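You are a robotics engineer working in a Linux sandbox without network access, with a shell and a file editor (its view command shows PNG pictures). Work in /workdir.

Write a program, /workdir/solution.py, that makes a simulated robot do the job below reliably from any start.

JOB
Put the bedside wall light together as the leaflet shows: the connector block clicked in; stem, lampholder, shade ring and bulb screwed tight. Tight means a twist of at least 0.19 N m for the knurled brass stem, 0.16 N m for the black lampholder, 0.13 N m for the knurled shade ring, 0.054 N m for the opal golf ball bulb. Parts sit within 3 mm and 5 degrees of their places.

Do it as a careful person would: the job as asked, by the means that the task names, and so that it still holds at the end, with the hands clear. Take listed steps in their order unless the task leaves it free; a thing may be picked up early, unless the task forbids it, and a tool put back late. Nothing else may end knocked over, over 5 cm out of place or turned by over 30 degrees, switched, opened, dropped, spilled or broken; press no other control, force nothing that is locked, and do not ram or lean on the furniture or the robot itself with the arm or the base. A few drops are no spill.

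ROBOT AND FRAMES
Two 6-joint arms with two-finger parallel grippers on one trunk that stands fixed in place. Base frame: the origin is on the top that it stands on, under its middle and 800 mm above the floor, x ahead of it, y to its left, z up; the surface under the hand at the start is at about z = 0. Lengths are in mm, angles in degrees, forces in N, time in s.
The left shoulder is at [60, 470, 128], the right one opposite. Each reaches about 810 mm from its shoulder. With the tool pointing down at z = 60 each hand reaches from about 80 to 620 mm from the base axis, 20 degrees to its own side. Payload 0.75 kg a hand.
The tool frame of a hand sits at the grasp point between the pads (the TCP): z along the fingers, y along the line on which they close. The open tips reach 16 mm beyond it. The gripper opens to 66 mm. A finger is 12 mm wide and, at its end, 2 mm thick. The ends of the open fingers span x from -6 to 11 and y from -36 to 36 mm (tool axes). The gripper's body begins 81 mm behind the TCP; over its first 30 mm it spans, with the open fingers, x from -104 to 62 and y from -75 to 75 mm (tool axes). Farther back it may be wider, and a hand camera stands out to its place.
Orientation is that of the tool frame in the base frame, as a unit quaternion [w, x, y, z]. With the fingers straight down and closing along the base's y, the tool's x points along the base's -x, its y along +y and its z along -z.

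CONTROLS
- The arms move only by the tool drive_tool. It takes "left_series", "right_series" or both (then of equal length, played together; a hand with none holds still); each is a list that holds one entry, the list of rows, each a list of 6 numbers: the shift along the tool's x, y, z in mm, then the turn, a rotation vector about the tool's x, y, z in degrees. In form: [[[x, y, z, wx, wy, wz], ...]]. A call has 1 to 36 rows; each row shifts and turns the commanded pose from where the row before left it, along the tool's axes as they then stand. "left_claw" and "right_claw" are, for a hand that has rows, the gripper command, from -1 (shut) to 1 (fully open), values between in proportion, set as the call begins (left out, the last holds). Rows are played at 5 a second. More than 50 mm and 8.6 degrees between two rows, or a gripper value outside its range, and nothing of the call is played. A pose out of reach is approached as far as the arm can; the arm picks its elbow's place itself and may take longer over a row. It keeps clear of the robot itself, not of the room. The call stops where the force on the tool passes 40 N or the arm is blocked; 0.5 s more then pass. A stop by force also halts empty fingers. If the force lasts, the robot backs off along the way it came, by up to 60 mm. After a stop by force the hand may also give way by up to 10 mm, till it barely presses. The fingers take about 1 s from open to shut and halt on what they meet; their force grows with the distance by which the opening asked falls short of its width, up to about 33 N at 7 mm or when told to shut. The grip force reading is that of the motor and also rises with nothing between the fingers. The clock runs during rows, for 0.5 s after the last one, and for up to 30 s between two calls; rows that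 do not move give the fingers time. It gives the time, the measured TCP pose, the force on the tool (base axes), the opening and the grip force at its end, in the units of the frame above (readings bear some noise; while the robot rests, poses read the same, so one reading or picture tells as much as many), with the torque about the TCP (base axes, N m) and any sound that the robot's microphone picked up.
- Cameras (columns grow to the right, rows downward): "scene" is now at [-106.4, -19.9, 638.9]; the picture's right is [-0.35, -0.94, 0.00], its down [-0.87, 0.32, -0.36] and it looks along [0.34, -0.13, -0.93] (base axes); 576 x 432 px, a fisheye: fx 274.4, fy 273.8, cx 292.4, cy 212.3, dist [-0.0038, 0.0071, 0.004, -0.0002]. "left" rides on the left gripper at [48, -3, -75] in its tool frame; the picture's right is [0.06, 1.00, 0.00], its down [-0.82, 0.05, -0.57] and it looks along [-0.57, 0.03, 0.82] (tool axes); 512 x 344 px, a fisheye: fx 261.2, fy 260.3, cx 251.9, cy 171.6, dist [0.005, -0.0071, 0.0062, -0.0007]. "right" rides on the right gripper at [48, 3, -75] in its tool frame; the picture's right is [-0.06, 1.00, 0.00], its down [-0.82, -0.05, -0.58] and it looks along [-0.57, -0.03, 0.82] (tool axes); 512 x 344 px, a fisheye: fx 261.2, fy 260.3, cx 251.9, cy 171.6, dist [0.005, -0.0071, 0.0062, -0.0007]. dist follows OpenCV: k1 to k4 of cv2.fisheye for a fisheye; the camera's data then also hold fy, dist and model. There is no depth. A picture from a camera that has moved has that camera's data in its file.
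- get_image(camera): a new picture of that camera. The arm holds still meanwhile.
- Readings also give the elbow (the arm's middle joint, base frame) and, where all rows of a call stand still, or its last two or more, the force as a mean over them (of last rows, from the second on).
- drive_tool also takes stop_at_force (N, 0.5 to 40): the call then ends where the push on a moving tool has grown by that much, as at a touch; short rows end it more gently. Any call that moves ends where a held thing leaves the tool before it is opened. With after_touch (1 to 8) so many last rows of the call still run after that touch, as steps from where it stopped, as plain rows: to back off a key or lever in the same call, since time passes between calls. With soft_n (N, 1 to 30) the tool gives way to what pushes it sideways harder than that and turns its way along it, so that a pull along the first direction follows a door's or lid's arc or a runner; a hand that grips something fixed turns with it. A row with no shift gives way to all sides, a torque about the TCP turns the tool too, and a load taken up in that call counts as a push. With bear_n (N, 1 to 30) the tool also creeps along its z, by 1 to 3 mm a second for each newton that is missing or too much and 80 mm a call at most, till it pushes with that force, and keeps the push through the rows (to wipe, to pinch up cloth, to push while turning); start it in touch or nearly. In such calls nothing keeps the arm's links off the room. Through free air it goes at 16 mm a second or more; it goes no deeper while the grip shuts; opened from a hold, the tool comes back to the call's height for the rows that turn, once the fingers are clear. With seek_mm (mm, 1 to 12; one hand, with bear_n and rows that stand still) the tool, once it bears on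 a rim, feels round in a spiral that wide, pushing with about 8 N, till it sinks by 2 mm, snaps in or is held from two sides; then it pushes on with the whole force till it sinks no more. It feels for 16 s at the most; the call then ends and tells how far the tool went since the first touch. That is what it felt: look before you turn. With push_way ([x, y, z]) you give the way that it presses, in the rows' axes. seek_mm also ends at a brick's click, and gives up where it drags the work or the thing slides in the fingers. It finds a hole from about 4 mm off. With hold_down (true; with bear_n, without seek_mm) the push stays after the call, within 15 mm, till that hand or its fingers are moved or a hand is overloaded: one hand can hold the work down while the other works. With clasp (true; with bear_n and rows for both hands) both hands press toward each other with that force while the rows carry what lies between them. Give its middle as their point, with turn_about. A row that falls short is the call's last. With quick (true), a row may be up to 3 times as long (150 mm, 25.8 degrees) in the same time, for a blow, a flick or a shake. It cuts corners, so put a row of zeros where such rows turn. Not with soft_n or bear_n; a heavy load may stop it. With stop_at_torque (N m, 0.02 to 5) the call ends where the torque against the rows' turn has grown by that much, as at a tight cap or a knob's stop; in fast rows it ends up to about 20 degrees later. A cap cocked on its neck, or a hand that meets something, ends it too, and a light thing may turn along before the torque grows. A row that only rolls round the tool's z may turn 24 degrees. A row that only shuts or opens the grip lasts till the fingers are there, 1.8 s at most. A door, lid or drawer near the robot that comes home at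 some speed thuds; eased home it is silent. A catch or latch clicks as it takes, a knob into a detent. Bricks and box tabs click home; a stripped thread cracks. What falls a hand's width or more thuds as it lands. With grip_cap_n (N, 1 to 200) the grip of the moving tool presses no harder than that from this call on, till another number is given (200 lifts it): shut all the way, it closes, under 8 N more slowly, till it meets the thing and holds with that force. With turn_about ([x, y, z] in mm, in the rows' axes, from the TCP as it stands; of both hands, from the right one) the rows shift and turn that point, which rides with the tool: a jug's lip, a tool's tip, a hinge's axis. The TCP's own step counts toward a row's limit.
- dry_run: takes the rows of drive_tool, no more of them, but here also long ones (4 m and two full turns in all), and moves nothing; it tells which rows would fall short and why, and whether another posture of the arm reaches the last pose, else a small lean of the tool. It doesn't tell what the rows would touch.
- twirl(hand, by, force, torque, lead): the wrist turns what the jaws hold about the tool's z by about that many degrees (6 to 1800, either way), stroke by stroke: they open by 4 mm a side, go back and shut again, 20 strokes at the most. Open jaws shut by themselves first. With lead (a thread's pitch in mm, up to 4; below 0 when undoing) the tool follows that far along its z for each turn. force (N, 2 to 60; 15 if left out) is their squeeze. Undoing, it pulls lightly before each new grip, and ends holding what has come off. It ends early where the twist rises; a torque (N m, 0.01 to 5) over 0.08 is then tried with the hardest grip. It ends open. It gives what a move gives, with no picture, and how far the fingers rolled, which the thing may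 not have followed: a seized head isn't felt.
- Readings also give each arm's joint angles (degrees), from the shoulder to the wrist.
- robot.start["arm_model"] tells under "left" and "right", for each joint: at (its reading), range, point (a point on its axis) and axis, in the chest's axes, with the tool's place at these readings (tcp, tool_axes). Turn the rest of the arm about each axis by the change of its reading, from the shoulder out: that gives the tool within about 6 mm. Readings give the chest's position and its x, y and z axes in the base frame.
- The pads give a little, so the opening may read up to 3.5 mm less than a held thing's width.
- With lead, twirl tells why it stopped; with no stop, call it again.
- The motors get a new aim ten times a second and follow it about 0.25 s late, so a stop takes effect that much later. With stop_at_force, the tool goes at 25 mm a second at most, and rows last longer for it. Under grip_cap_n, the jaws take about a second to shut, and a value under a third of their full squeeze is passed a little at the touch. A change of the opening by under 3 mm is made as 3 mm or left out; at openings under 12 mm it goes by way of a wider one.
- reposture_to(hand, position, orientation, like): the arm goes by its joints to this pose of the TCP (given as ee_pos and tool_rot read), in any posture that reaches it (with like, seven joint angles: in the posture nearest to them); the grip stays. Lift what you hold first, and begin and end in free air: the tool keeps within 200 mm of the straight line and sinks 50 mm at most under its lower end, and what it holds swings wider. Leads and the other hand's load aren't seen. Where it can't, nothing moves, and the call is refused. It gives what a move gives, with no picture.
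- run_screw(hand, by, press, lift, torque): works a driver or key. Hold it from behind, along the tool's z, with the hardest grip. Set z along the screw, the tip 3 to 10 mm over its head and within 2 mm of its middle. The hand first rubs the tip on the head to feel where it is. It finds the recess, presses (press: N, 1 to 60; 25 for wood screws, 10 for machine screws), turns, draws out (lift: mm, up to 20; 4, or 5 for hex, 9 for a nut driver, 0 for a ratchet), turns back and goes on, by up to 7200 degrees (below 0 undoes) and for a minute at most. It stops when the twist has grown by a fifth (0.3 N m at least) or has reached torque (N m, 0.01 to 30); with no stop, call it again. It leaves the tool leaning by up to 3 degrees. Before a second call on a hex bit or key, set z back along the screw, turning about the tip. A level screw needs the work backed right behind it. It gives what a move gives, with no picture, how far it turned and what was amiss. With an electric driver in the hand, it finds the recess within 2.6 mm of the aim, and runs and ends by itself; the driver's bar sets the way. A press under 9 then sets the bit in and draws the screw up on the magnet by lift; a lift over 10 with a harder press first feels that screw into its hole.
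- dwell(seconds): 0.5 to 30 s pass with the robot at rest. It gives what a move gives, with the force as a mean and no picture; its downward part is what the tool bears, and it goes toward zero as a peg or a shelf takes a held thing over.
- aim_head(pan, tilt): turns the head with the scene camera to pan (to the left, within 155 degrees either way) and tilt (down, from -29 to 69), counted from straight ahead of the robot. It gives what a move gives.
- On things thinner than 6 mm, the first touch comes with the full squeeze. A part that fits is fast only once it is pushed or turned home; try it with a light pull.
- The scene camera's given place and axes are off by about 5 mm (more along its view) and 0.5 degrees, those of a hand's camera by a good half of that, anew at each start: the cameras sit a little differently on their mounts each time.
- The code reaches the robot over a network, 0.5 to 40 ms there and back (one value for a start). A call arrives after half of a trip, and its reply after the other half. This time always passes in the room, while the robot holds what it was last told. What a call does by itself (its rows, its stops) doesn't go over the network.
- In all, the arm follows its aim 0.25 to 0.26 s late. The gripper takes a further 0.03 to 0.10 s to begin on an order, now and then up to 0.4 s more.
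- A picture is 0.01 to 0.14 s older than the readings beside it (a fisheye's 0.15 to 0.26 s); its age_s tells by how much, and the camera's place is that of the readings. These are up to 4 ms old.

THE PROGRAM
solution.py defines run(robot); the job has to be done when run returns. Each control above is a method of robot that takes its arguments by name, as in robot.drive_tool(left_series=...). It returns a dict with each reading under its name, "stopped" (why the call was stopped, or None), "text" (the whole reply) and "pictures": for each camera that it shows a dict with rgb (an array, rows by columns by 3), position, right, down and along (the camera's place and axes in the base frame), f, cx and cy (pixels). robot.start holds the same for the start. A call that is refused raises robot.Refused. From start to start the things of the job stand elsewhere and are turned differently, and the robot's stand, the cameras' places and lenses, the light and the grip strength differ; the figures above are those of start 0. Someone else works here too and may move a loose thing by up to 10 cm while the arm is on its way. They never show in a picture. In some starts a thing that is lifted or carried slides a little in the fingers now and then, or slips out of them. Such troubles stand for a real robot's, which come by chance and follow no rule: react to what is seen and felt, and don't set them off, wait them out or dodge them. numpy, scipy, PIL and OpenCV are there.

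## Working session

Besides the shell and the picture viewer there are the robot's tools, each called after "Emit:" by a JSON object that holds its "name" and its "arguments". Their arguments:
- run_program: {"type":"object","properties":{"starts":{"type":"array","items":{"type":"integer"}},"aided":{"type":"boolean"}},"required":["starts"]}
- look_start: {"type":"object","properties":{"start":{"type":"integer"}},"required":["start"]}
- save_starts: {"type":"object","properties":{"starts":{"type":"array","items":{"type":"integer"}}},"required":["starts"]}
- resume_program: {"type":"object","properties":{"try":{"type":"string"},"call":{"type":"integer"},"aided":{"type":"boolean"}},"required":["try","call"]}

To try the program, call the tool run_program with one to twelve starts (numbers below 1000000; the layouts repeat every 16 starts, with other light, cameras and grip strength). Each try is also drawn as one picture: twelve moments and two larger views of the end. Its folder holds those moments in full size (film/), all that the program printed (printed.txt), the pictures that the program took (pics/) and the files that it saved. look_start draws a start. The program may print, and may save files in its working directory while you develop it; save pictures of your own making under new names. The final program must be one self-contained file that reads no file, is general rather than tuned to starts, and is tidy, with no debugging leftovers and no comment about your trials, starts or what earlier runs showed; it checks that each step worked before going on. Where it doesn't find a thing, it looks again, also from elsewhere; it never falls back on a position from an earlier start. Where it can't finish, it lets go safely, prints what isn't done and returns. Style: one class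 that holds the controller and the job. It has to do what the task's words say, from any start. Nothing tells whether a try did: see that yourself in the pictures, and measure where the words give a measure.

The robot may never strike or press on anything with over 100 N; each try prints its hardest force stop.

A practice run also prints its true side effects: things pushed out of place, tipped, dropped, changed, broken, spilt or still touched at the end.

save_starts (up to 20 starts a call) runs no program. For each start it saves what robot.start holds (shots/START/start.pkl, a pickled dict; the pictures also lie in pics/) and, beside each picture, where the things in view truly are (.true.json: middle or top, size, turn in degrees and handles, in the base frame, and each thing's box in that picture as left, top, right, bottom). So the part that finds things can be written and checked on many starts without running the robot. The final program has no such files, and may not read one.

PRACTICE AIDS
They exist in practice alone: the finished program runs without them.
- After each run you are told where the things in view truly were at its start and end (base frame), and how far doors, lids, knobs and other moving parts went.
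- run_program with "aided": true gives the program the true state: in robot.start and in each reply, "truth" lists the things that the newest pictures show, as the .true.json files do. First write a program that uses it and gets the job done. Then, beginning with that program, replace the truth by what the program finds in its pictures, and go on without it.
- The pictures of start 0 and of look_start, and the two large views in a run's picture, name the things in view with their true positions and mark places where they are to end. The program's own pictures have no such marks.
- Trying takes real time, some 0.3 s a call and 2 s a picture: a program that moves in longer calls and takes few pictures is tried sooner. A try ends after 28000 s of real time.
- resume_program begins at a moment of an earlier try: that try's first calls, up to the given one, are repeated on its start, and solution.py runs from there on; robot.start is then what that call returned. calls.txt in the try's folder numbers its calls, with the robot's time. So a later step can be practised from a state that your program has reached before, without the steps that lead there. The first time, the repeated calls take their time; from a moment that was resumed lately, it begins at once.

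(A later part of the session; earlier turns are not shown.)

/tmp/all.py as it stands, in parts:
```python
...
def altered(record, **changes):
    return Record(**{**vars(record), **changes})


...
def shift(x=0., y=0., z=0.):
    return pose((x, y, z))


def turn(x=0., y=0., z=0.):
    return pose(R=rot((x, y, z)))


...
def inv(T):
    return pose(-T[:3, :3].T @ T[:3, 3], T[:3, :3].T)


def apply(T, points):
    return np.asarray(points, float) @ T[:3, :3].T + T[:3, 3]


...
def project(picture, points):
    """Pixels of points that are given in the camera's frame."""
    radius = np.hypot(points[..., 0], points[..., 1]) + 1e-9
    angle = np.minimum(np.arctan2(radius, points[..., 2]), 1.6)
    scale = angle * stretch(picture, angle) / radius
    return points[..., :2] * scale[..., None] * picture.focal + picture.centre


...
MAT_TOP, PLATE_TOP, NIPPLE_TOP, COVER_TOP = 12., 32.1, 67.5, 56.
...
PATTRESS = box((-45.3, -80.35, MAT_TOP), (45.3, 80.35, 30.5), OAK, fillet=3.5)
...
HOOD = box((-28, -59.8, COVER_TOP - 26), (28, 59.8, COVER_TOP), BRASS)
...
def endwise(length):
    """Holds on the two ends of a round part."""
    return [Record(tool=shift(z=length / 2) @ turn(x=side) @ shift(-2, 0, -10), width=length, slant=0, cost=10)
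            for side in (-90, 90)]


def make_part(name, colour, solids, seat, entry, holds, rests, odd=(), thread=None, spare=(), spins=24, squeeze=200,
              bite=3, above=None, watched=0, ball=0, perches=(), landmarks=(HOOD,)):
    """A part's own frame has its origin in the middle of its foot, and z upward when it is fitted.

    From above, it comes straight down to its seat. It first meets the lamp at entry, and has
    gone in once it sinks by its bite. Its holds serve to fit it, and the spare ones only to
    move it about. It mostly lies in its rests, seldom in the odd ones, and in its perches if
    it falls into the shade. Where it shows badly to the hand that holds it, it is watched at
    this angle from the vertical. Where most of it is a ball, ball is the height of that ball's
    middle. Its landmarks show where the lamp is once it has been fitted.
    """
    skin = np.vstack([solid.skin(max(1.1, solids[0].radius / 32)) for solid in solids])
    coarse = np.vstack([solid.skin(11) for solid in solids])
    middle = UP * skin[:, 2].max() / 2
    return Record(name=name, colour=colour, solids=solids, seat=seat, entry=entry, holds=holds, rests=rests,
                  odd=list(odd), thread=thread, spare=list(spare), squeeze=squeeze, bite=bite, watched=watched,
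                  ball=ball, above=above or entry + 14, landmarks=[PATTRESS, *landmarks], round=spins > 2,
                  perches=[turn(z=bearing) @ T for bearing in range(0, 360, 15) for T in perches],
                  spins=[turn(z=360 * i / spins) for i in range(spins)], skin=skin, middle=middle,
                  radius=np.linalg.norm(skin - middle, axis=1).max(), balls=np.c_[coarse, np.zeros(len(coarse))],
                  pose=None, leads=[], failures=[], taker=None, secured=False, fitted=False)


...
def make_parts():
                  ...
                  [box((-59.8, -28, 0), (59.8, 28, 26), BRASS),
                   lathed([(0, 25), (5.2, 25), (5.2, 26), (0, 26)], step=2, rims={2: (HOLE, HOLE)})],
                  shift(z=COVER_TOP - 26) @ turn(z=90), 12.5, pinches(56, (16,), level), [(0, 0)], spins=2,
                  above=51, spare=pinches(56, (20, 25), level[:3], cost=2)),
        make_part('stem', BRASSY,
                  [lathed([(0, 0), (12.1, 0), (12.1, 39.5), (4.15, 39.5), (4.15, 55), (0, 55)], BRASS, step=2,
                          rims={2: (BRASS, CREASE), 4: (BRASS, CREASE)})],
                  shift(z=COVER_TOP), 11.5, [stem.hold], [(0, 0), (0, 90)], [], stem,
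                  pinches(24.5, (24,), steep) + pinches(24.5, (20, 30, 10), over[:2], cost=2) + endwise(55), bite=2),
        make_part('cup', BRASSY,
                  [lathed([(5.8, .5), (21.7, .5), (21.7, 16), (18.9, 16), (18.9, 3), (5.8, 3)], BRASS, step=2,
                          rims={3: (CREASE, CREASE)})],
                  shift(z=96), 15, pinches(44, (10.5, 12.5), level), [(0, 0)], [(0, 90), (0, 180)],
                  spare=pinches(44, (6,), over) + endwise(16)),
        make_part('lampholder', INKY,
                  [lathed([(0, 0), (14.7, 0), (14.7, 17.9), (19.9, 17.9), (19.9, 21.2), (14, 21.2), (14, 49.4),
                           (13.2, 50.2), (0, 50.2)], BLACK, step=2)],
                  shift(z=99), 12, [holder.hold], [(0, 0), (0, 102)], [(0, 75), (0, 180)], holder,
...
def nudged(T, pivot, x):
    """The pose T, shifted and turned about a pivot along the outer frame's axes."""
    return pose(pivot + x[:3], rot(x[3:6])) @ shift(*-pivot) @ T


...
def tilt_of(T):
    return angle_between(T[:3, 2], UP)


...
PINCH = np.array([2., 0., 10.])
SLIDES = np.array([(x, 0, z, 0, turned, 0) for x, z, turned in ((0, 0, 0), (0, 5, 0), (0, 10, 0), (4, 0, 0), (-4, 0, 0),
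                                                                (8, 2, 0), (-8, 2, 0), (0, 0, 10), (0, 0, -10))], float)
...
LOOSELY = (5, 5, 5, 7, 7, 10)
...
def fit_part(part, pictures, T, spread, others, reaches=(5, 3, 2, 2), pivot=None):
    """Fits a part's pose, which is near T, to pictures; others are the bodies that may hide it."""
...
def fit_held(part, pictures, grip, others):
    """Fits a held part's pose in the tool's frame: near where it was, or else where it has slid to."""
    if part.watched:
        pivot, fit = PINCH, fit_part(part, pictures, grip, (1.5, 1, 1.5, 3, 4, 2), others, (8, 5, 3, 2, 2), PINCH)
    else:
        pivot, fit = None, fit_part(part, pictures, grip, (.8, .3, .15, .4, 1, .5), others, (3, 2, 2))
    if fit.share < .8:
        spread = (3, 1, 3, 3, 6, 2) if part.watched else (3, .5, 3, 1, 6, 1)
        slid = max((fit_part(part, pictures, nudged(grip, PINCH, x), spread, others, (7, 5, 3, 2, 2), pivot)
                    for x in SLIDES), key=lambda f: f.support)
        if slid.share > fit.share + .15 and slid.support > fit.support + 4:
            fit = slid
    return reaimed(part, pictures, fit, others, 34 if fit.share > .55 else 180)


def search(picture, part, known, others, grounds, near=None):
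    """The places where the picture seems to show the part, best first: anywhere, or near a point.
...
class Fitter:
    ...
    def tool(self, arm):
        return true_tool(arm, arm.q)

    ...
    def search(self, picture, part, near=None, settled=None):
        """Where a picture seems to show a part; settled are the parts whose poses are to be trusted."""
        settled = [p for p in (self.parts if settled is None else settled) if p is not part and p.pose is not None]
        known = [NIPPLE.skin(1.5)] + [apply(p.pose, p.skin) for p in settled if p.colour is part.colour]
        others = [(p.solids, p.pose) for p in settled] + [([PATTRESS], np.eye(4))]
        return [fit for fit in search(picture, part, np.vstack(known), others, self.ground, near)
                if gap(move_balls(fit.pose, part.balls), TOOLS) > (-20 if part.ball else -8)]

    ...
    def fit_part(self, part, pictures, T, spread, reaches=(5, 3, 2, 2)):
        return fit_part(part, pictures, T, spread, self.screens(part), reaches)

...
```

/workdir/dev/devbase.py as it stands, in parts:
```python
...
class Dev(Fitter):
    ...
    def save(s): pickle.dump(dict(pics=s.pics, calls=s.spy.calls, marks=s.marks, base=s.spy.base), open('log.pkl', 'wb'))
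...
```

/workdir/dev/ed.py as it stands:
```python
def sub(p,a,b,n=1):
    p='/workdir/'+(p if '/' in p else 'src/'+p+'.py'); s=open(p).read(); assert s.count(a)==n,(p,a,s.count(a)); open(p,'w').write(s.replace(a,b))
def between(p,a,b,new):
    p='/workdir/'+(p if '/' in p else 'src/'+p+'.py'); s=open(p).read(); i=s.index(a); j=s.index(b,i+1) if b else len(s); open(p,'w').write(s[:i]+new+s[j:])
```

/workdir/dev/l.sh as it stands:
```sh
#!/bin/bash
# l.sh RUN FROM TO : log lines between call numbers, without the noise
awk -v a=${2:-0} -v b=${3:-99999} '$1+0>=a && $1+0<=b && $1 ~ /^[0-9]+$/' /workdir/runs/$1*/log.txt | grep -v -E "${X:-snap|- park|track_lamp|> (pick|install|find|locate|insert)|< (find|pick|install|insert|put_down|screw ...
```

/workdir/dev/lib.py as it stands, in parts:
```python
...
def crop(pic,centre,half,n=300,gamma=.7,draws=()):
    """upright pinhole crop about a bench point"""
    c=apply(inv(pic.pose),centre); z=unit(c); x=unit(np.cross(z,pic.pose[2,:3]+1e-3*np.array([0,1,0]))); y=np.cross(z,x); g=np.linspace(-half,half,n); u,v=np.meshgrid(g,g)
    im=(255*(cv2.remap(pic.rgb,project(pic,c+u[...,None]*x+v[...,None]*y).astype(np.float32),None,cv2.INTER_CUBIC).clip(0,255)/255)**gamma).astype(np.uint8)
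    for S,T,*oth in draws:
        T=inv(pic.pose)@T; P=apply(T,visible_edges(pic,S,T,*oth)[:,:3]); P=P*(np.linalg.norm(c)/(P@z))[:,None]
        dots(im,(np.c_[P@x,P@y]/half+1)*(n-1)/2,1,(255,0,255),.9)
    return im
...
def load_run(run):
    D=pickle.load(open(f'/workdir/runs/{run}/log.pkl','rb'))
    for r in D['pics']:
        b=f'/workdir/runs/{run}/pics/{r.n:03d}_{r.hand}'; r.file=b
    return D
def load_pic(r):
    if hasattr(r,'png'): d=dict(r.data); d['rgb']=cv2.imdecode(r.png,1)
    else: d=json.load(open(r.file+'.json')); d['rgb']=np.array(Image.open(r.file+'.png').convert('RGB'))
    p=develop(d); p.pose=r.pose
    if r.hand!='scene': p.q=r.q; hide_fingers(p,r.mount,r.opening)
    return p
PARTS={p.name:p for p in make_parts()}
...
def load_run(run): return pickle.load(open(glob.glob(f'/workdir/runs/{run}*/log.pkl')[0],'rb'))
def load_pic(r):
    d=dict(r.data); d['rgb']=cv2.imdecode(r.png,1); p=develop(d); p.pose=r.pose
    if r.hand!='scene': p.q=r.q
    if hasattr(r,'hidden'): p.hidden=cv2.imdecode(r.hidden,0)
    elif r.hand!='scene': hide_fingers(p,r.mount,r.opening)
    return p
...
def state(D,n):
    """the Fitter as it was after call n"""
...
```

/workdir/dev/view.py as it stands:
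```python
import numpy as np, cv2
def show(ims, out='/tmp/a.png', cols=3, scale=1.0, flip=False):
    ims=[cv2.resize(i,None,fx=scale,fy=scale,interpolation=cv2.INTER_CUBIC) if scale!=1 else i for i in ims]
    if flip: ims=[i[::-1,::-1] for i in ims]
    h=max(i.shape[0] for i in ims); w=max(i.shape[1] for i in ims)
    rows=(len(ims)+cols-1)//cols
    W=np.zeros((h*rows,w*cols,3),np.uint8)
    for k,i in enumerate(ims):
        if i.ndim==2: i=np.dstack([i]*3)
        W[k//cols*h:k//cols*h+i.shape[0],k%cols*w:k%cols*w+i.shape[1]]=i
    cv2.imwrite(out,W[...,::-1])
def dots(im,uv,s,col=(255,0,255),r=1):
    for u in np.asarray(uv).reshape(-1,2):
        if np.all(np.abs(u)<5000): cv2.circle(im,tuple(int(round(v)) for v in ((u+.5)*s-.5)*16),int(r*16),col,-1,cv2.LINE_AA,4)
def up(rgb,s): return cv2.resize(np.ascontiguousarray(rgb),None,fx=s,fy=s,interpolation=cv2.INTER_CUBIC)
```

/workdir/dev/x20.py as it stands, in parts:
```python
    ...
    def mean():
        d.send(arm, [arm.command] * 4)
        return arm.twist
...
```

```bash
cd /workdir && cat > dev/heldset.py <<'EOF'
exec(open('/workdir/dev/lib.py').read())
import re
WORD = {'brass cover': 'cover', 'lampholder': 'black lampholder', 'shade ring': 'ring', 'shade': 'dish shade'}
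out=[]
for f in sorted(glob.glob('/workdir/runs/0[23]*/log.txt')):
    run=f.split('/')[-2]
    if run<'028' or run[:3] in('034','035','036'): continue
    D=load_run(run); chain=None
    for l in open(f):
        if '> pick' in l: chain=[]; out.append((run,'final True' in l,chain))
        m=re.search(r'^\s*(\d+).*measure_held +fit.*?\) ([a-z ]+): mine \[(.*?)\] t([\d.]+) ERR \[(.*?)\] t(\d+)',l)
        if not m or m[2] in('shade','bulb'): continue
        r=[r for r in D['pics'] if r.n<=int(m[1])][-1]
        if r.hand=='scene' or not r.held: continue
        r.true=np.array(m[3].split(),float)-np.array(m[5].split(),float); r.truth=None; r.ttilt=float(m[6]); chain.append(r)
pickle.dump([o for o in out if o[2]],open('/tmp/held.pkl','wb')); print(len(out))
EOF
python3 dev/heldset.py; cat > dev/heldtest.py <<'EOF'
exec(open('/workdir/dev/lib.py').read())
import collections
C=pickle.load(open('/tmp/held.pkl','rb')); names=sys.argv[1].split(',')
def moved_px(p,part,A,B):
    a,b=[project(p,apply(inv(p.pose)@T,part.skin)) for T in (A,B)]; return np.sqrt(np.mean(np.sum((a-b)**2,1)))
for run,final,chain in C:
    part=PARTS[chain[0].held]
    if part.name.split()[-1] not in names: continue
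    grip=chain[0].grip
    for i,r in enumerate(chain):
        p=load_pic(r); tool=r.poses[part.name]@inv(r.grip); view=inv(tool); q=altered(p,pose=view@p.pose)
        others=[(PARTS[n].solids,view@T) for n,T in r.poses.items() if T is not None and n!=part.name]
        fit=fit_part(part,[q],grip,(.8,.3,.15,.4,1,.5),others,(3,2,2)); s=''
        err=lambda f:apply(view[:3,:3].tolist() and tool@f.pose,part.middle)-r.true
        if fit.share<.8:
            slid=max((fit_part(part,[q],nudged(grip,PINCH,x),(3,.5,3,1,6,1),others,(7,5,3,2,2),None) for x in SLIDES),key=lambda f:f.support)
            if slid.share>fit.share+.15 and slid.support>fit.support+4:
                d=moved_px(q,part,fit.pose,slid.pose); a,b=err(fit),err(slid)
                print(run,r.n,i,'F' if final else 't',part.name[:8],'px %.1f'%d,'share %.2f %.2f'%(fit.share,slid.share),'stay',a.round(1),'slid',b.round(1),'BETTER' if np.linalg.norm(b)<np.linalg.norm(a)-.7 else 'worse' if np.linalg.norm(b)>np.linalg.norm(a)+.7 else '',flush=True)
                if d>2.5: fit=slid
        grip=fit.pose
EOF
python3 dev/heldtest.py stem > /tmp/h1.txt 2>&1 & sleep 3; python3 dev/heldtest.py lampholder,ring,cup,cover,block > /tmp/h2.txt 2>&1; wait; sort -k7 -n /tmp/h1.txt | cut -c5-150
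```

```text
476
start35 161 2 F stem px 0.7 share 0.51 0.68 stay [ 0.3 -0.1 -1. ] slid [ 0.2  0.6 -2.3] worse
start28 155 1 F stem px 0.9 share 0.46 0.67 stay [-0.9 -0.1 -0.4] slid [-0.6 -0.8  0.5] 
start20 127 0 F stem px 0.9 share 0.63 0.83 stay [-0.8  1.6  0.2] slid [-0.9  2.3  1.9] worse
start42 141 1 F stem px 0.9 share 0.58 0.75 stay [ 0.3  0.7 -0.3] slid [0.8 1.3 1.6] worse
start24 145 1 F stem px 1.0 share 0.51 0.69 stay [0.5 0.5 0.1] slid [ 0.1  1.8 -1.7] worse
start26 112 0 t stem px 1.0 share 0.68 0.83 stay [-0.8  0.6  1.3] slid [-0.9  1.1  0.8] 
start26 140 1 F stem px 1.0 share 0.64 0.82 stay [ 0.1 -0.4 -0.1] slid [0.8 0.3 1.1] worse
start30 145 1 F stem px 1.0 share 0.51 0.66 stay [-0.7  0.2  0.1] slid [-1.   1.6 -2. ] worse
start44 151 1 F stem px 1.0 share 0.59 0.79 stay [-0.   0.4 -0.7] slid [0.8 1.3 1. ] worse
start37 137 0 t stem px 1.0 share 0.57 0.76 stay [-1.5 -0.2 -0.6] slid [-1.2  0.1  0.6] 
start39 157 1 F stem px 1.0 share 0.45 0.61 stay [-0.7  0.3 -0.8] slid [-0.9  1.6 -2.7] worse
start38 157 1 F stem px 1.1 share 0.59 0.83 stay [-0.2 -0.8  0.6] slid [0.6 0.  2.3] worse
start43 158 1 F stem px 1.1 share 0.41 0.65 stay [-0.9  1.  -0.4] slid [-0.5  0.3  0.6] 
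start102 235 1 F stem px 1.1 share 0.61 0.79 stay [-0.   0.1 -0.3] slid [0.8 0.8 2. ] worse
start17 161 1 F stem px 1.2 share 0.62 0.81 stay [ 0.1 -0.7 -0.1] slid [1.2 0.  2.1] worse
start29 137 1 t stem px 1.2 share 0.50 0.68 stay [0.4 0.9 1.4] slid [0.5 0.5 1.5] 
start102 143 0 F stem px 1.2 share 0.59 0.75 stay [ 0.7  1.4 -0.5] slid [ 1.   0.1 -2.5] worse
start99 114 0 t stem px 1.2 share 0.52 0.86 stay [0.5 1.1 0.4] slid [1.1 1.5 1. ] worse
start103 159 1 F stem px 1.3 share 0.52 0.68 stay [-0.5  0.3 -0.4] slid [-1.1 -0.8 -2.3] worse
start21 141 0 F stem px 1.5 share 0.60 0.78 stay [-0.8  0.1 -0.5] slid [-0.4 -1.4 -2.5] worse
start36 118 0 F stem px 1.5 share 0.56 0.74 stay [-0.2 -0.2  0.7] slid [-0.3 -1.2 -1.4] worse
start98 153 1 F stem px 1.6 share 0.48 0.77 stay [-0.2  0.3 -0.5] slid [0.3 1.  1.9] worse
start36 125 1 F stem px 1.7 share 0.36 0.65 stay [-0.8 -0.   1.1] slid [-0.8  2.  -2.5] worse
start101 181 1 F stem px 1.7 share 0.28 0.59 stay [-0.2 -0.7  1.2] slid [-0.6  1.  -2.1] worse
start27 137 1 F stem px 1.8 share 0.46 0.63 stay [-0.8  0.8  0.3] slid [-1.4  2.5 -1.6] worse
start28 118 0 t stem px 1.8 share 0.55 0.74 stay [-3.9  0.4  0.8] slid [-1.2  0.4  2.3] BETTER
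start44 119 0 t stem px 1.8 share 0.56 0.80 stay [-2.2 -0.3  0.8] slid [-0.6 -0.3  1.9] 
start101 178 0 F stem px 1.9 share 0.52 0.79 stay [-0.7 -0.1  1.5] slid [-0.4 -1.5 -2. ] worse
start23 142 1 t stem px 2.0 share 0.41 0.73 stay [0.  0.8 0.3] slid [-0.9  0.5  0.2] 
start36 121 1 F stem px 2.0 share 0.40 0.66 stay [0.7 0.  2. ] slid [ 0.5  1.7 -1.9] 
start104 124 1 t stem px 2.0 share 0.52 0.76 stay [-2.3  0.   0. ] slid [-1.6 -0.5  0.1] 
start105 148 1 F stem px 2.0 share 0.57 0.74 stay [-0.8  0.4  0.2] slid [-1.4  1.8 -1.2] worse
start98 150 0 F stem px 2.0 share 0.49 0.76 stay [-0.3 -0.6 -0.2] slid [-0.3  0.8 -1.8] worse
start20 130 1 F stem px 2.1 share 0.52 0.72 stay [-0.7  1.2 -0.7] slid [-0.8  2.9 -2.3] worse
start41 151 1 F stem px 2.1 share 0.51 0.67 stay [-0.9  0.   0.1] slid [-1.3  1.6 -1.6] worse
start100 130 1 F stem px 2.1 share 0.49 0.67 stay [0.  0.1 0.5] slid [-0.4  2.3 -2. ] worse
start103 156 0 F stem px 2.1 share 0.47 0.70 stay [-0.3  0.4 -1.1] slid [-0.4  1.7 -2.5] worse
start105 124 1 t stem px 2.1 share 0.46 0.76 stay [-3.6  1.1 -0.5] slid [-0.4 -0.1 -0.9] BETTER
start35 152 0 F stem px 2.2 share 0.54 0.73 stay [ 0.4  0.6 -0.4] slid [ 0.7 -1.  -1.9] worse
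start28 120 1 t stem px 2.2 share 0.49 0.81 stay [-0.   0.1 -1.5] slid [-1.3  0.8  1.6] worse
start46 145 1 F stem px 2.2 share 0.52 0.68 stay [-0.2  1.   0.5] slid [-0.8  3.1 -1.6] worse
start17 172 3 F stem px 2.4 share 0.40 0.66 stay [-0.5 -0.4  0.3] slid [0.3 0.9 2.4] worse
start23 174 2 F stem px 2.4 share 0.40 0.63 stay [-1.   1.1 -0.6] slid [-0.6  2.6 -3. ] worse
start35 149 1 F stem px 2.5 share 0.45 0.66 stay [-0.   1.3 -0.2] slid [-0.3  3.3 -1.8] worse
start102 146 1 F stem px 2.6 share 0.43 0.58 stay [-0.5  1.  -0.5] slid [-0.5  3.3 -2.7] worse
start45 117 1 t stem px 2.7 share 0.41 0.60 stay [-1.4  1.  -0.6] slid [-3.8  1.2 -1.2] worse
start24 144 1 F stem px 2.9 share 0.53 0.69 stay [-0.1 -0.7 -0.4] slid [-0.5  1.9 -2.8] worse
start42 113 0 t stem px 2.9 share 0.41 0.85 stay [-0.8  0.9 -1.1] slid [-0.9  1.5  0.1] 
start103 125 0 t stem px 3.1 share 0.45 0.84 stay [-1.5  1.8  0.7] slid [-0.3  1.2  0. ] BETTER
start42 115 1 t stem px 3.4 share 0.48 0.78 stay [-1.1  1.5  2.7] slid [0.6 4.6 2.3] worse
start102 119 0 t stem px 3.9 share 0.47 0.73 stay [-0.1  0.5  0. ] slid [-0.1  1.3 -0.5] worse
start21 120 1 t stem px 4.0 share 0.33 0.62 stay [-1.   1.2 -0.2] slid [-3.6  1.1 -1.3] worse
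start105 153 2 F stem px 4.6 share 0.35 0.64 stay [-0.4 -0.7  0. ] slid [-1.2  1.8 -2.2] worse
start34 119 0 t stem px 7.6 share 0.55 0.83 stay [-7.5 -1.3  0.1] slid [-10.8  -1.9   1.2] worse
start102 207 0 t stem px 8.6 share 0.67 0.87 stay [ 0.   1.4 -0.6] slid [ 1.  -0.3 -2. ] worse
start98 120 0 t stem px 11.3 share 0.52 0.89 stay [-5.3 -0.5  0.6] slid [-4.5 -0.5 -1.7] 
start35 128 1 t stem px 13.0 share 0.22 0.65 stay [-1.5  2.5  0.1] slid [-3.   3.5 -5.2] worse
start28 126 0 t stem px 13.5 share 0.38 0.89 stay [-2.9  0.9 -0.1] slid [-2.5  0.8 -2.5] 
start37 162 0 F stem px 21.8 share 0.12 0.63 stay [ 0.7 -0.1 16.7] slid [-0.7  2.2  3.3] BETTER
```

```bash
cd /workdir && sed -E 's/ (brass co|shade ri) / \1_ /; s/brass co_/cover/; s/shade ri_/ring/' /tmp/h2.txt | sort -k5,5 -k7,7n | cut -c5-150
```

```text
start43 49 0 F connecto px 0.6 share 0.77 0.98 stay [-1.2  1.   0.3] slid [-2.4  0.9  2.4] worse
start35 51 0 F connecto px 0.7 share 0.69 0.86 stay [-2.4 -1.8  0.1] slid [-1.6 -1.4  1.8] 
start100 51 0 F connecto px 0.7 share 0.75 0.92 stay [0.2 0.3 0. ] slid [-0.4  0.3  1.3] worse
start35 53 1 F connecto px 0.8 share 0.67 0.87 stay [ 0.7 -0.3 -1. ] slid [0.4 0.7 0.9] 
start20 52 0 F connecto px 0.9 share 0.70 0.89 stay [ 0.3  0.  -0.3] slid [-0.6  0.4  1.7] worse
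start23 60 2 F connecto px 0.9 share 0.70 0.85 stay [-0.  -0.8  2.7] slid [-0.1 -0.1  0.8] BETTER
start32 52 0 F connecto px 0.9 share 0.71 0.90 stay [-1.4 -0.4 -0.7] slid [-0.8  0.1  0.8] 
start32 54 1 F connecto px 0.9 share 0.71 0.88 stay [-0.7 -1.   0.1] slid [-0.5 -0.2  1.7] 
start32 61 2 F connecto px 0.9 share 0.67 0.87 stay [-0.1 -0.7 -0.6] slid [0.1 0.2 1.3] 
start103 54 1 F connecto px 1.0 share 0.72 0.88 stay [ 0.6  1.3 -0.6] slid [0.3 0.5 0.9] 
start98 53 1 F connecto px 1.3 share 0.66 0.84 stay [-0.5 -0.7 -0.8] slid [-0.2  0.1  0.8] 
start99 52 1 F connecto px 1.5 share 0.63 0.86 stay [0.3 1.5 4.7] slid [0.4 0.1 1.5] BETTER
start103 52 0 F connecto px 2.1 share 0.66 0.94 stay [ 0.8 -0.5 -0.6] slid [-0.1  0.2  1.2] 
start100 58 2 F connecto px 2.7 share 0.62 0.88 stay [-1.1  0.4  0.2] slid [-0.1 -0.3  1.4] 
start96 53 1 F connecto px 5.6 share 0.12 0.88 stay [ 0.2 -0.4  4.7] slid [0.1 0.1 1.3] BETTER
start34 91 2 F cover px 1.5 share 0.69 0.87 stay [ 0.1 -0.3  0.6] slid [-0.3 -0.5  1. ] 
start41 88 0 F cover px 1.6 share 0.71 0.90 stay [-1.1  0.5 -0.1] slid [-1.8  0.2  0.6] 
start23 106 1 F cover px 3.5 share 0.34 0.81 stay [0.7 0.9 2.5] slid [0.2 1.4 0.5] BETTER
start39 97 1 F cover px 3.7 share 0.32 0.86 stay [0.5 1.8 2.6] slid [0.2 1.7 0.2] BETTER
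start96 86 1 F cover px 4.0 share 0.33 0.85 stay [1.1 0.5 3.6] slid [0.3 0.7 1.2] BETTER
start17 87 1 F cover px 4.4 share 0.35 0.80 stay [-0.2  0.7  2.9] slid [ 0.2 -0.1  0.8] BETTER
start27 83 2 F cover px 4.6 share 0.33 0.78 stay [-0.5  0.9  4. ] slid [-0.3 -0.8  0.5] BETTER
start99 83 1 F cover px 4.7 share 0.39 0.83 stay [1.  0.7 2.4] slid [0.4 1.4 0.5] BETTER
start43 101 1 F cover px 5.8 share 0.21 0.83 stay [ 0.3 -0.6  3.8] slid [-0.2  0.9  1.4] BETTER
start41 227 0 F cup px 0.9 share 0.68 0.83 stay [-0.1 -0.1  0.3] slid [-0.7  0.5  1.5] worse
start104 226 0 F cup px 1.1 share 0.63 0.80 stay [-0.4  1.5 -0.2] slid [-1.   2.2  1.1] worse
start105 240 0 F cup px 1.5 share 0.64 0.85 stay [ 0.1 -0.3 -0.3] slid [-0.8  0.7  1.6] worse
start27 229 0 F cup px 5.3 share 0.30 0.89 stay [ 0.3  1.4 -1.6] slid [-0.4  1.5  1.9] 
start33 243 1 F cup px 5.4 share 0.24 0.64 stay [0.3 1.6 2.8] slid [-0.6  0.6  0.7] BETTER
start18 274 1 F cup px 5.7 share 0.36 0.56 stay [ 0.2 -0.1  7.8] slid [-0.4 -0.4  0.9] BETTER
start35 253 0 F cup px 6.2 share 0.26 0.81 stay [ 2.   1.6 -0.7] slid [0.9 0.1 0.8] BETTER
start17 295 0 t lamphold px 0.8 share 0.68 0.92 stay [ 2.4 -0.4 -1.3] slid [ 2.2 -0.9 -0.4] 
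start24 285 0 t lamphold px 1.2 share 0.67 0.93 stay [-2.5  2.1  1.9] slid [-2.8  2.8  0.9] 
start20 251 0 t lamphold px 1.3 share 0.44 0.63 stay [ 0.7 -0.2 -0.5] slid [0.8 0.1 0.7] 
start24 288 1 t lamphold px 1.5 share 0.69 0.91 stay [-1.8  1.5  0.8] slid [-2.4  2.6  0.2] worse
start24 335 1 F lamphold px 1.5 share 0.62 0.81 stay [-2.5 -0.6  1.6] slid [-2.9  0.4 -0.2] 
start42 273 1 t lamphold px 1.5 share 0.65 0.91 stay [-1.1  1.3 -0. ] slid [-0.3  1.1  0.7] 
start28 297 0 F lamphold px 1.6 share 0.80 0.98 stay [0.1 0.5 2.6] slid [ 0.3 -0.2  0.4] BETTER
start39 286 1 t lamphold px 1.6 share 0.47 0.70 stay [ 4.  -0.2  0.4] slid [2.2 0.2 0.7] BETTER
start25 306 0 F lamphold px 1.7 share 0.59 0.97 stay [-1.3 -0.6  1.6] slid [-0.8 -1.3 -1.3] 
start25 309 1 F lamphold px 1.7 share 0.36 0.75 stay [-0.8 -0.2  2.3] slid [-1.2  0.5 -0.5] BETTER
start103 297 1 t lamphold px 1.7 share 0.31 0.68 stay [ 2.5 -0.2 -1.4] slid [ 0.8 -0.1  1.5] BETTER
start27 295 0 F lamphold px 1.8 share 0.48 0.91 stay [ 0.1 -0.4  2.5] slid [ 0.  -1.5 -0.6] BETTER
start30 293 0 F lamphold px 1.8 share 0.68 0.93 stay [-1.3 -0.9  3.1] slid [-1.3 -0.   0.8] BETTER
start35 318 0 F lamphold px 1.8 share 0.61 0.97 stay [0.6 1.7 2.5] slid [ 0.7  1.  -0.1] BETTER
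start27 298 1 F lamphold px 1.9 share 0.49 0.78 stay [-0.7  0.1  2.8] slid [-0.8  0.9 -0.1] BETTER
start26 294 0 F lamphold px 2.0 share 0.50 0.95 stay [-0.2  1.4  2.1] slid [-0.1  0.5 -1.1] BETTER
start25 316 2 F lamphold px 2.1 share 0.50 0.84 stay [-0.9 -0.4  2.3] slid [-1.2  0.5 -1.1] BETTER
start26 246 0 t lamphold px 2.1 share 0.60 0.77 stay [ 1.1 -1.2  1. ] slid [ 0.6 -1.1 -0.1] BETTER
start35 321 1 F lamphold px 2.1 share 0.40 0.72 stay [0.2 0.  2.3] slid [ 0.1  0.7 -0.6] BETTER
start20 253 1 t lamphold px 2.1 share 0.70 0.91 stay [ 2.2  0.  -1. ] slid [1.7 0.  0.5] 
start23 293 1 t lamphold px 2.2 share 0.44 0.82 stay [ 3.3 -0.1  0.7] slid [1.2 0.7 0.7] BETTER
start26 297 1 F lamphold px 2.3 share 0.41 0.79 stay [-0.3  0.3  2.6] slid [-0.4  1.  -0.7] BETTER
start38 305 0 F lamphold px 2.3 share 0.53 0.87 stay [-0.4 -0.4  2.6] slid [-0.2  0.4 -0.9] BETTER
start37 334 0 F lamphold px 2.3 share 0.61 0.98 stay [-0.5  0.5  1.8] slid [-0.1 -0.1 -1.2] BETTER
start30 269 1 t lamphold px 2.4 share 0.48 0.88 stay [-2.5  5.   2.3] slid [-3.2  6.1  1.8] worse
start38 308 1 F lamphold px 2.4 share 0.46 0.81 stay [-1.1  0.6  2.8] slid [-1.1  0.3  0.6] BETTER
start24 307 0 t lamphold px 2.5 share 0.19 0.83 stay [-1.9  2.3 -1.1] slid [-2.   1.5 -0.6] 
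start24 309 0 F lamphold px 2.6 share 0.71 0.97 stay [-0.2  1.3  2.9] slid [0.1 0.4 0.1] BETTER
start25 325 4 F lamphold px 2.6 share 0.44 0.79 stay [-1.3 -0.1  3.1] slid [-1.5  0.9 -1.2] BETTER
start23 318 1 F lamphold px 2.7 share 0.51 0.68 stay [-0.6  0.2 -0.4] slid [-0.4  0.8  1.2] worse
start39 283 0 t lamphold px 2.7 share 0.29 0.67 stay [ 0.3  1.4 -2.4] slid [ 0.1  1.7 -0. ] BETTER
start24 358 0 F lamphold px 2.9 share 0.62 0.93 stay [-0.5  1.4  2.7] slid [-0.4  0.3 -0.6] BETTER
start25 282 0 t lamphold px 2.9 share 0.43 0.99 stay [-1.5 -4.1  1.6] slid [-1.1  0.  -0.2] BETTER
start37 337 1 F lamphold px 3.1 share 0.64 0.80 stay [-0.5  0.2  2. ] slid [-1.2  1.9 -1.5] 
start38 280 0 t lamphold px 3.5 share 0.37 0.87 stay [-3.3 -4.  -0.7] slid [-0.5  0.1 -0.3] BETTER
start46 258 0 t lamphold px 3.6 share 0.72 0.92 stay [-0.8 -0.8 -2. ] slid [-0.1  1.8 -2.4] 
start96 298 1 F lamphold px 3.6 share 0.29 0.58 stay [-0.5  0.4  3.8] slid [-0.6  1.1 -0.5] BETTER
start26 269 0 t lamphold px 3.7 share 0.42 0.92 stay [ 4.3 -0.9  1.9] slid [ 2.6 -0.6  0.3] BETTER
start24 330 0 t lamphold px 3.9 share 0.44 0.99 stay [2.4 6.5 0.3] slid [-2.4  4.1  0.8] BETTER
start24 348 3 F lamphold px 4.0 share 0.64 0.80 stay [-2.3  0.4  1.4] slid [-2.1 -0.3  3.8] worse
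start44 313 1 F lamphold px 4.3 share 0.27 0.69 stay [-1.1  0.7  2.7] slid [-1.2  1.1 -1.6] 
start46 261 1 t lamphold px 4.3 share 0.17 0.72 stay [-0.7  2.5 -1.2] slid [-0.   0.8 -1.2] BETTER
start27 271 0 t lamphold px 4.4 share 0.32 0.96 stay [-2.4 -4.   2.8] slid [-2.2 -2.1  1. ] BETTER
start100 304 4 F lamphold px 4.4 share 0.52 0.70 stay [-1.7 -0.2 -0.3] slid [-2.2  3.2 -5. ] worse
start35 295 0 t lamphold px 4.7 share 0.23 0.88 stay [ 2.4 -2.2  0.4] slid [ 1.6 -0.6  0.5] BETTER
start33 284 1 t lamphold px 5.2 share 0.48 0.75 stay [-0.8  1.6  0.3] slid [ 0.3  1.8 -3.3] worse
start45 253 0 t lamphold px 5.6 share 0.18 0.83 stay [-2.   0.5  0.2] slid [-3.3  2.3  1.1] worse
start37 285 0 t lamphold px 5.7 share 0.48 0.86 stay [-2.4 -0.2  0.7] slid [-0.8  1.3  1.3] 
start37 314 1 t lamphold px 5.9 share 0.26 0.85 stay [-1.1 -0.2  1.8] slid [-0.9  0.1 -0.2] BETTER
start101 290 0 t lamphold px 5.9 share 0.52 0.85 stay [ 2.2 -2.1  0.1] slid [ 3.8 -0.5  0.4] worse
start36 302 1 F lamphold px 6.0 share 0.38 0.59 stay [-0.6 -1.6  2.4] slid [-0.9 -0.6  2.5] 
start100 283 1 F lamphold px 9.8 share 0.32 0.59 stay [-0.5  1.   0.1] slid [-0.5  0.1 -0.9] 
start36 299 0 F lamphold px 26.9 share 0.29 0.84 stay [ 0.1 -1.  21.4] slid [-1.6  1.   2.2] BETTER
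start43 456 0 F ring px 1.4 share 0.55 0.73 stay [-0.8 -2.  -2. ] slid [-1.2 -1.   0.7] BETTER
```

```bash
cd /workdir && cat > /tmp/v.py <<'EOF'
exec(open('/workdir/dev/lib.py').read())
C=pickle.load(open('/tmp/held.pkl','rb')); ims=[]
for run,final,chain in C:
    if chain[0].held=='stem' and final and run[4:] in('start101','start97','start36','start100') and len(chain)>1 and run[:3] in('037','031'):
        part=PARTS['stem']; grip=chain[0].grip
        for r in chain[:2]:
            p=load_pic(r); tool=r.poses[part.name]@inv(r.grip)
            ims.append(crop(p,apply(tool@grip,(0,0,34)),26,330,.7,[(part.solids,tool@grip)])); print(run,r.n,grip[:3,3])
Image.fromarray(np.vstack([np.hstack(ims[0:8:2]),np.hstack(ims[1:8:2])])).save('/tmp/a.png')
EOF
python3 /tmp/v.py
```

```text
031_start36 118 [ 0.09  0.07 33.5 ]
031_start36 121 [ 0.09  0.07 33.5 ]
037_start100 127 [-1.06  0.12 32.7 ]
037_start100 130 [-1.06  0.12 32.7 ]
037_start101 178 [ 0.25  0.13 34.41]
037_start101 181 [ 0.25  0.13 34.41]
037_start97 196 [-0.59  0.12 33.78]
037_start97 199 [-0.59  0.12 33.78]
```

View /tmp/a.png

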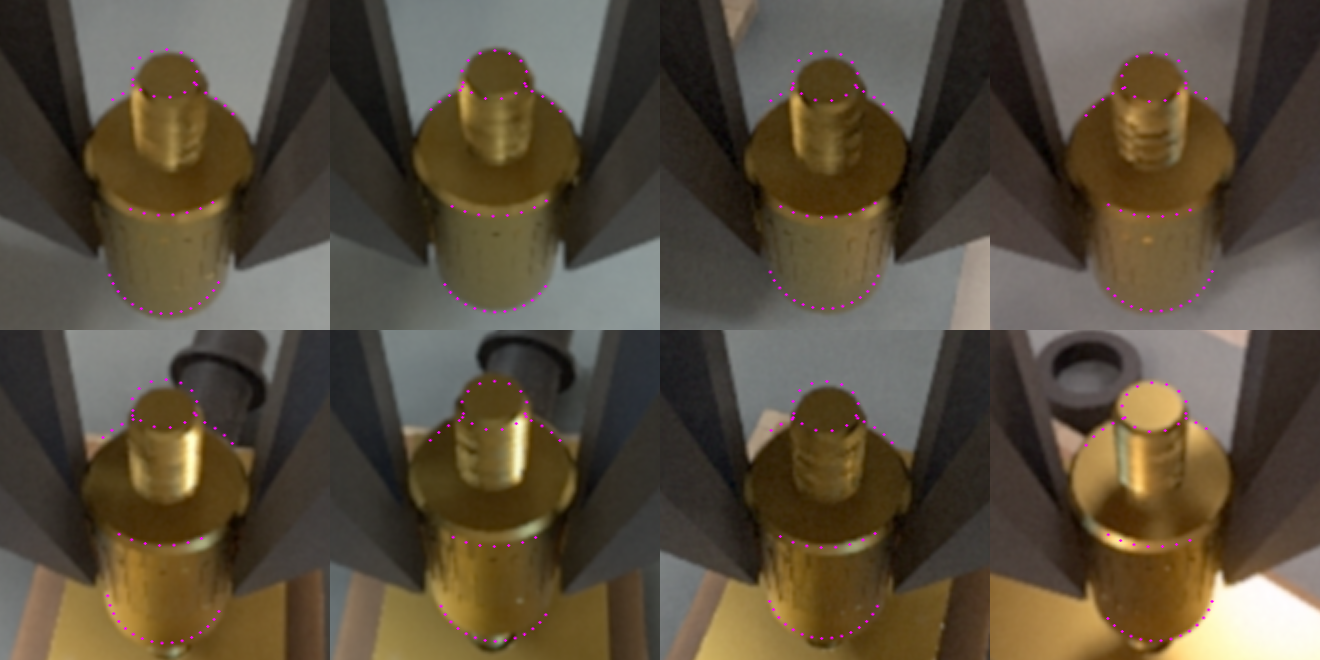

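```bash
cd /workdir && python3 - <<'EOF'
exec(open('dev/ed.py').read())
sub('g_search','''        if slid.share > fit.share + .15 and slid.support > fit.support + 4:
''','''        before, after = (project(pictures[0], apply(inv(pictures[0].pose) @ f.pose, part.skin)) for f in (fit, slid))
        plain = part.watched or np.linalg.norm(after - before, axis=1).mean() > 5
        if slid.share > fit.share + (.15 if plain else part.fickle) and slid.support > fit.support + 4:
''')
between('d_shapes','def make_part(','    skin = np.vstack','''def make_part(name, colour, solids, seat, entry, holds, rests, odd=(), thread=None, spare=(), spins=24, squeeze=200,
              bite=3, above=None, watched=0, fickle=.22, ball=0, perches=(), landmarks=(HOOD,)):
    """A part's own frame has its origin in the middle of its foot, and z upward when it is fitted.

    From above, it comes straight down to its seat. It first meets the lamp at entry, and has
    gone in once it sinks by its bite. Its holds serve to fit it, and the spare ones only to
    move it about. It mostly lies in its rests, seldom in the odd ones, and in its perches if
    it falls onto the lamp. Where it shows badly to the hand that holds it, it is watched at
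    this angle from the vertical. A slide in the fingers that hardly shows counts only if it
    fits better by fickle. Where most of it is a ball, ball is the height of that ball's
    middle. Its landmarks show where the lamp is once it has been fitted.
    """
''')
sub('d_shapes','''                  ball=ball, above=above or entry + 14, landmarks=[PATTRESS, *landmarks], round=spins > 2,
''','''                  fickle=fickle, ball=ball, above=above or entry + 14, landmarks=[PATTRESS, *landmarks],
''')
sub('d_shapes','''                  perches=[turn(z=bearing) @ T for bearing in range(0, 360, 15) for T in perches],
''','''                  perches=[turn(z=bearing) @ T for bearing in range(0, 360, 15) for T in perches], round=spins > 2,
''')
sub('d_shapes','''over[:2], cost=2) + endwise(55), bite=2),''','''over[:2], cost=2) + endwise(55),
                  bite=2.4, fickle=.45, perches=[shift(6, 0, COVER_TOP + 12.1) @ turn(y=90)]),''')
EOF
cat > /tmp/t.py <<'EOF'
exec(open('/workdir/dev/lib.py').read())
for run,n0,n1,mid in (('037_start99',171,182,(6,-33,68.1)),('037_start102',178,200,(8,-34,68.1))):
  D=load_run(run); s=state(D,n0+4); P=s.parts[2]
  R=[r for r in D['pics'] if n0<r.n<=n1 and r.hand!='scene']; ps=[load_pic(r) for r in R]
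  for a in range(len(ps)-1):
    t=time.time(); fits=sorted((s.fit_part(P,ps[a:a+2],T,LOOSELY,(9,5,3,2)) for T in P.perches),key=lambda f:-f.merit)
    print(run,R[a].n,R[a+1].n,[(round(f.share,2),f.count,apply(f.pose,P.middle).round(),round(tilt_of(f.pose))) for f in fits[:3]],'%.1fs'%(time.time()-t))
EOF
python3 /tmp/t.py; dev/l.sh 037_start102 188 232 | cut -c1-170
```

```text
037_start99 173 175 [(np.float64(0.64), 165, array([  5., -33.,  69.]), 89), (np.float64(0.63), 165, array([  5., -33.,  68.]), 89), (np.float64(0.53), 164, array([  7., -34.,  66.]), 93)] 0.6s
037_start99 175 177 [(np.float64(0.38), 147, array([  6., -37.,  66.]), 84), (np.float64(0.36), 149, array([  6., -36.,  67.]), 88), (np.float64(0.22), 136, array([-14., -37.,  59.]), 111)] 0.6s
037_start99 177 179 [(np.float64(0.54), 176, array([  5., -33.,  65.]), 88), (np.float64(0.41), 182, array([  5., -35.,  70.]), 79), (np.float64(0.29), 150, array([-14.,  33.,  69.]), 91)] 0.7s
037_start99 179 181 [(np.float64(0.57), 179, array([  5., -33.,  69.]), 88), (np.float64(0.56), 179, array([  5., -33.,  69.]), 88), (np.float64(0.27), 155, array([ 2., 34., 71.]), 89)] 0.7s
037_start102 180 182 [(np.float64(0.62), 168, array([  9., -34.,  68.]), 90), (np.float64(0.37), 164, array([ 13., -34.,  64.]), 98), (np.float64(0.31), 172, array([-3., 34., 72.]), 90)] 0.6s
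037_start102 182 184 [(np.float64(0.43), 157, array([  8., -34.,  68.]), 91), (np.float64(0.24), 156, array([  4., -35.,  66.]), 97), (np.float64(0.22), 159, array([ -8., -29.,  65.]), 101)] 0.6s
037_start102 184 186 [(np.float64(0.51), 171, array([  8., -34.,  67.]), 88), (np.float64(0.38), 170, array([  8., -34.,  68.]), 86), (np.float64(0.26), 179, array([15., 31., 61.]), 90)] 0.6s
037_start102 186 188 [(np.float64(0.58), 194, array([  9., -34.,  67.]), 90), (np.float64(0.27), 166, array([14., 33., 61.]), 96), (np.float64(0.21), 172, array([ 15., -29.,  71.]), 102)] 0.6s
037_start102 188 191 [(np.float64(0.43), 221, array([  9., -34.,  66.]), 87), (np.float64(0.23), 132, array([-10.,  30.,  64.]), 102), (np.float64(0.22), 158, array([23., 23., 66.]), 114)] 0.6s
037_start102 191 193 [(np.float64(0.44), 194, array([  9., -33.,  65.]), 85), (np.float64(0.22), 166, array([25., 18., 69.]), 109), (np.float64(0.21), 160, array([21., 21., 67.]), 113)] 0.6s
037_start102 193 195 [(np.float64(0.5), 203, array([  9., -33.,  68.]), 91), (np.float64(0.25), 154, array([-35.,  -7.,  65.]), 93), (np.float64(0.23), 195, array([ 13., -29.,  66.]), 92)] 0.6s
037_start102 195 197 [(np.float64(0.47), 223, array([  8., -33.,  69.]), 94), (np.float64(0.26), 211, array([ 14., -29.,  64.]), 98), (np.float64(0.21), 112, array([-8., 28., 76.]), 99)] 0.6s
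037_start102 197 199 [(np.float64(0.6), 209, array([  8., -33.,  68.]), 87), (np.float64(0.28), 209, array([  3., -32.,  66.]), 87), (np.float64(0.26), 104, array([-17.,  35.,  62.]), 94)] 0.6s
 188 376 < locate True stem: mine [8.7 -34.0 66.8] t90.1 ERR [0.7 0.0 -2.2] t90 y15 
 188 376 - choose_move move(stem right tilt 30 w 24 final False <[2.1 -7.3 66.8] t90.1 h-76> -> <[-105.0 50.0 12.0] t0.0 h75>) cpu 3
 191 393 XX confirm it has been moved [r [21.2 -79.3 92.5] t60 r52 o65.9 F[0.7 0.6 2.5] tw0.05]
 191 393 > recover move(stem right tilt 30 w 24 final False <[2.1 -7.3 66.8] t90.1 h-76> -> <[-105.0 50.0 12.0] t0.0 h75>)
 191 393 < recover 
 191 393 == MARK find stem
 197 406 < locate True stem: mine [8.4 -33.6 67.8] t90.2 ERR [0.4 0.4 -1.2] t90 y15 
 197 406 - choose_move move(stem right tilt 30 w 24 final False <[1.3 -7.0 67.9] t90.2 h-75> -> <[-105.0 -25.0 12.0] t0.0 h15>) cpu 3
 199 414 - confirm (<[-0.7 -7.3 67.3] t89.1 h-72>,0.7) [r [19.4 -76.2 96.4] t60 r-127 o65.9 F[0.5 0.6 3.2] tw-0.01] stem: mine [7.8 -33.4 67.8] t89.1 ERR [-0.2 0.6 -1.2] 
 201 416 - confirm (<[0.3 -5.6 67.2] t89.0 h-74>,1.4) [r [16.2 -56.1 86.4] t59 r-126 o65.9 F[-4.4 -4.8 1.9] tw-0.02] stem: mine [7.9 -32.0 67.7] t89.0 ERR [-0.1 2.0 -1.3]
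 205 423 - shut [r [9.1 -35.3 74.5] t59 r-128 o24.0 F[-4.6 -4.2 2.8] tw-0.03] 
 207 425 - measure_held fit(0.87 of 66 x[2.6 -0.1 -0.9 -0.2 -0.2 -0.1]) stem: mine [8.0 -34.3 91.0] t78.6 ERR [1.0 -0.3 -2.0] t89 y15 grip <[-3.4 -0.0 31.1] t159.9 h-1> 
 207 425 > put_down right <[-105.0 -25.0 12.0] t0.0 h15>
 210 434 - measure_held fit(0.78 of 64 x[-0.5 0.7 -0.0 0.1 -0.3 0.0]) stem: mine [-104.9 -23.5 74.2] t0.5 ERR [-1.9 0.5 1.2] t11 y-86 grip <[-4.0 0.6 31.0] t159.6 h-0> 
 210 434 - carry [r [-97.9 -22.2 77.2] t20 r48 foot [-104.8 -23.3 46.7] t0.5 o24.0 F[1.0 0.8 1.5] tw-0.00] 
 211 436 - hover [r [-97.5 -23.1 48.4] t20 r47 foot [-104.5 -24.4 18.0] t0.1 o24.0 F[0.3 1.1 1.5] tw-0.06] 
 212 437 - lower <[-104.0 -24.5 14.4] t0.2 h15> [r [-97.1 -23.3 44.8] t20 r47 foot [-104.0 -24.5 14.4] t0.2 o24.0 F[3.9 2.3 12.6] tw-0.01] 
 216 444 == MARK find stem
 220 449 < locate True stem: mine [-97.6 -23.3 39.5] t0.0 ERR [-0.6 0.7 -0.5] t0 y-86 
 220 449 - choose_move move(stem right tilt 0 w 24 final True <[-97.6 -23.3 12.0] t0.0 h75> -> <[0.0 0.0 56.0] t0.0 h60>) 
 222 452 - confirm (<[-97.5 -23.5 12.0] t0.6 h75>,0.4) [r [-97.9 -23.0 93.6] t1 r-0 o65.9 F[-2.8 -8.1 -1.0] tw0.06] stem: mine [-97.3 -23.5 39.5] t0.6 ERR [-0.3 0.5 -0.5]
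 225 454 - confirm (<[-97.6 -23.7 12.1] t0.3 h75>,0.3) [r [-96.7 -23.9 70.2] t0 r-1 o65.9 F[1.0 -0.8 2.3] tw0.04] stem: mine [-97.5 -23.7 39.6] t0.3 ERR [-0.5 0.3 -0.4] t
 230 463 - shut [r [-97.3 -23.3 47.1] t0 r-1 o23.7 F[0.1 2.4 0.5] tw0.05] 
 232 465 - measure_held fit(0.79 of 46 x[1.6 0.7 1.7 0.4 2.3 -0.0]) stem: mine [-97.6 -20.5 66.0] t2.5 ERR [0.4 1.5 -2.0] t0 y-87 grip <[-0.8 0.4 36.6] t177.6 h180> 
```

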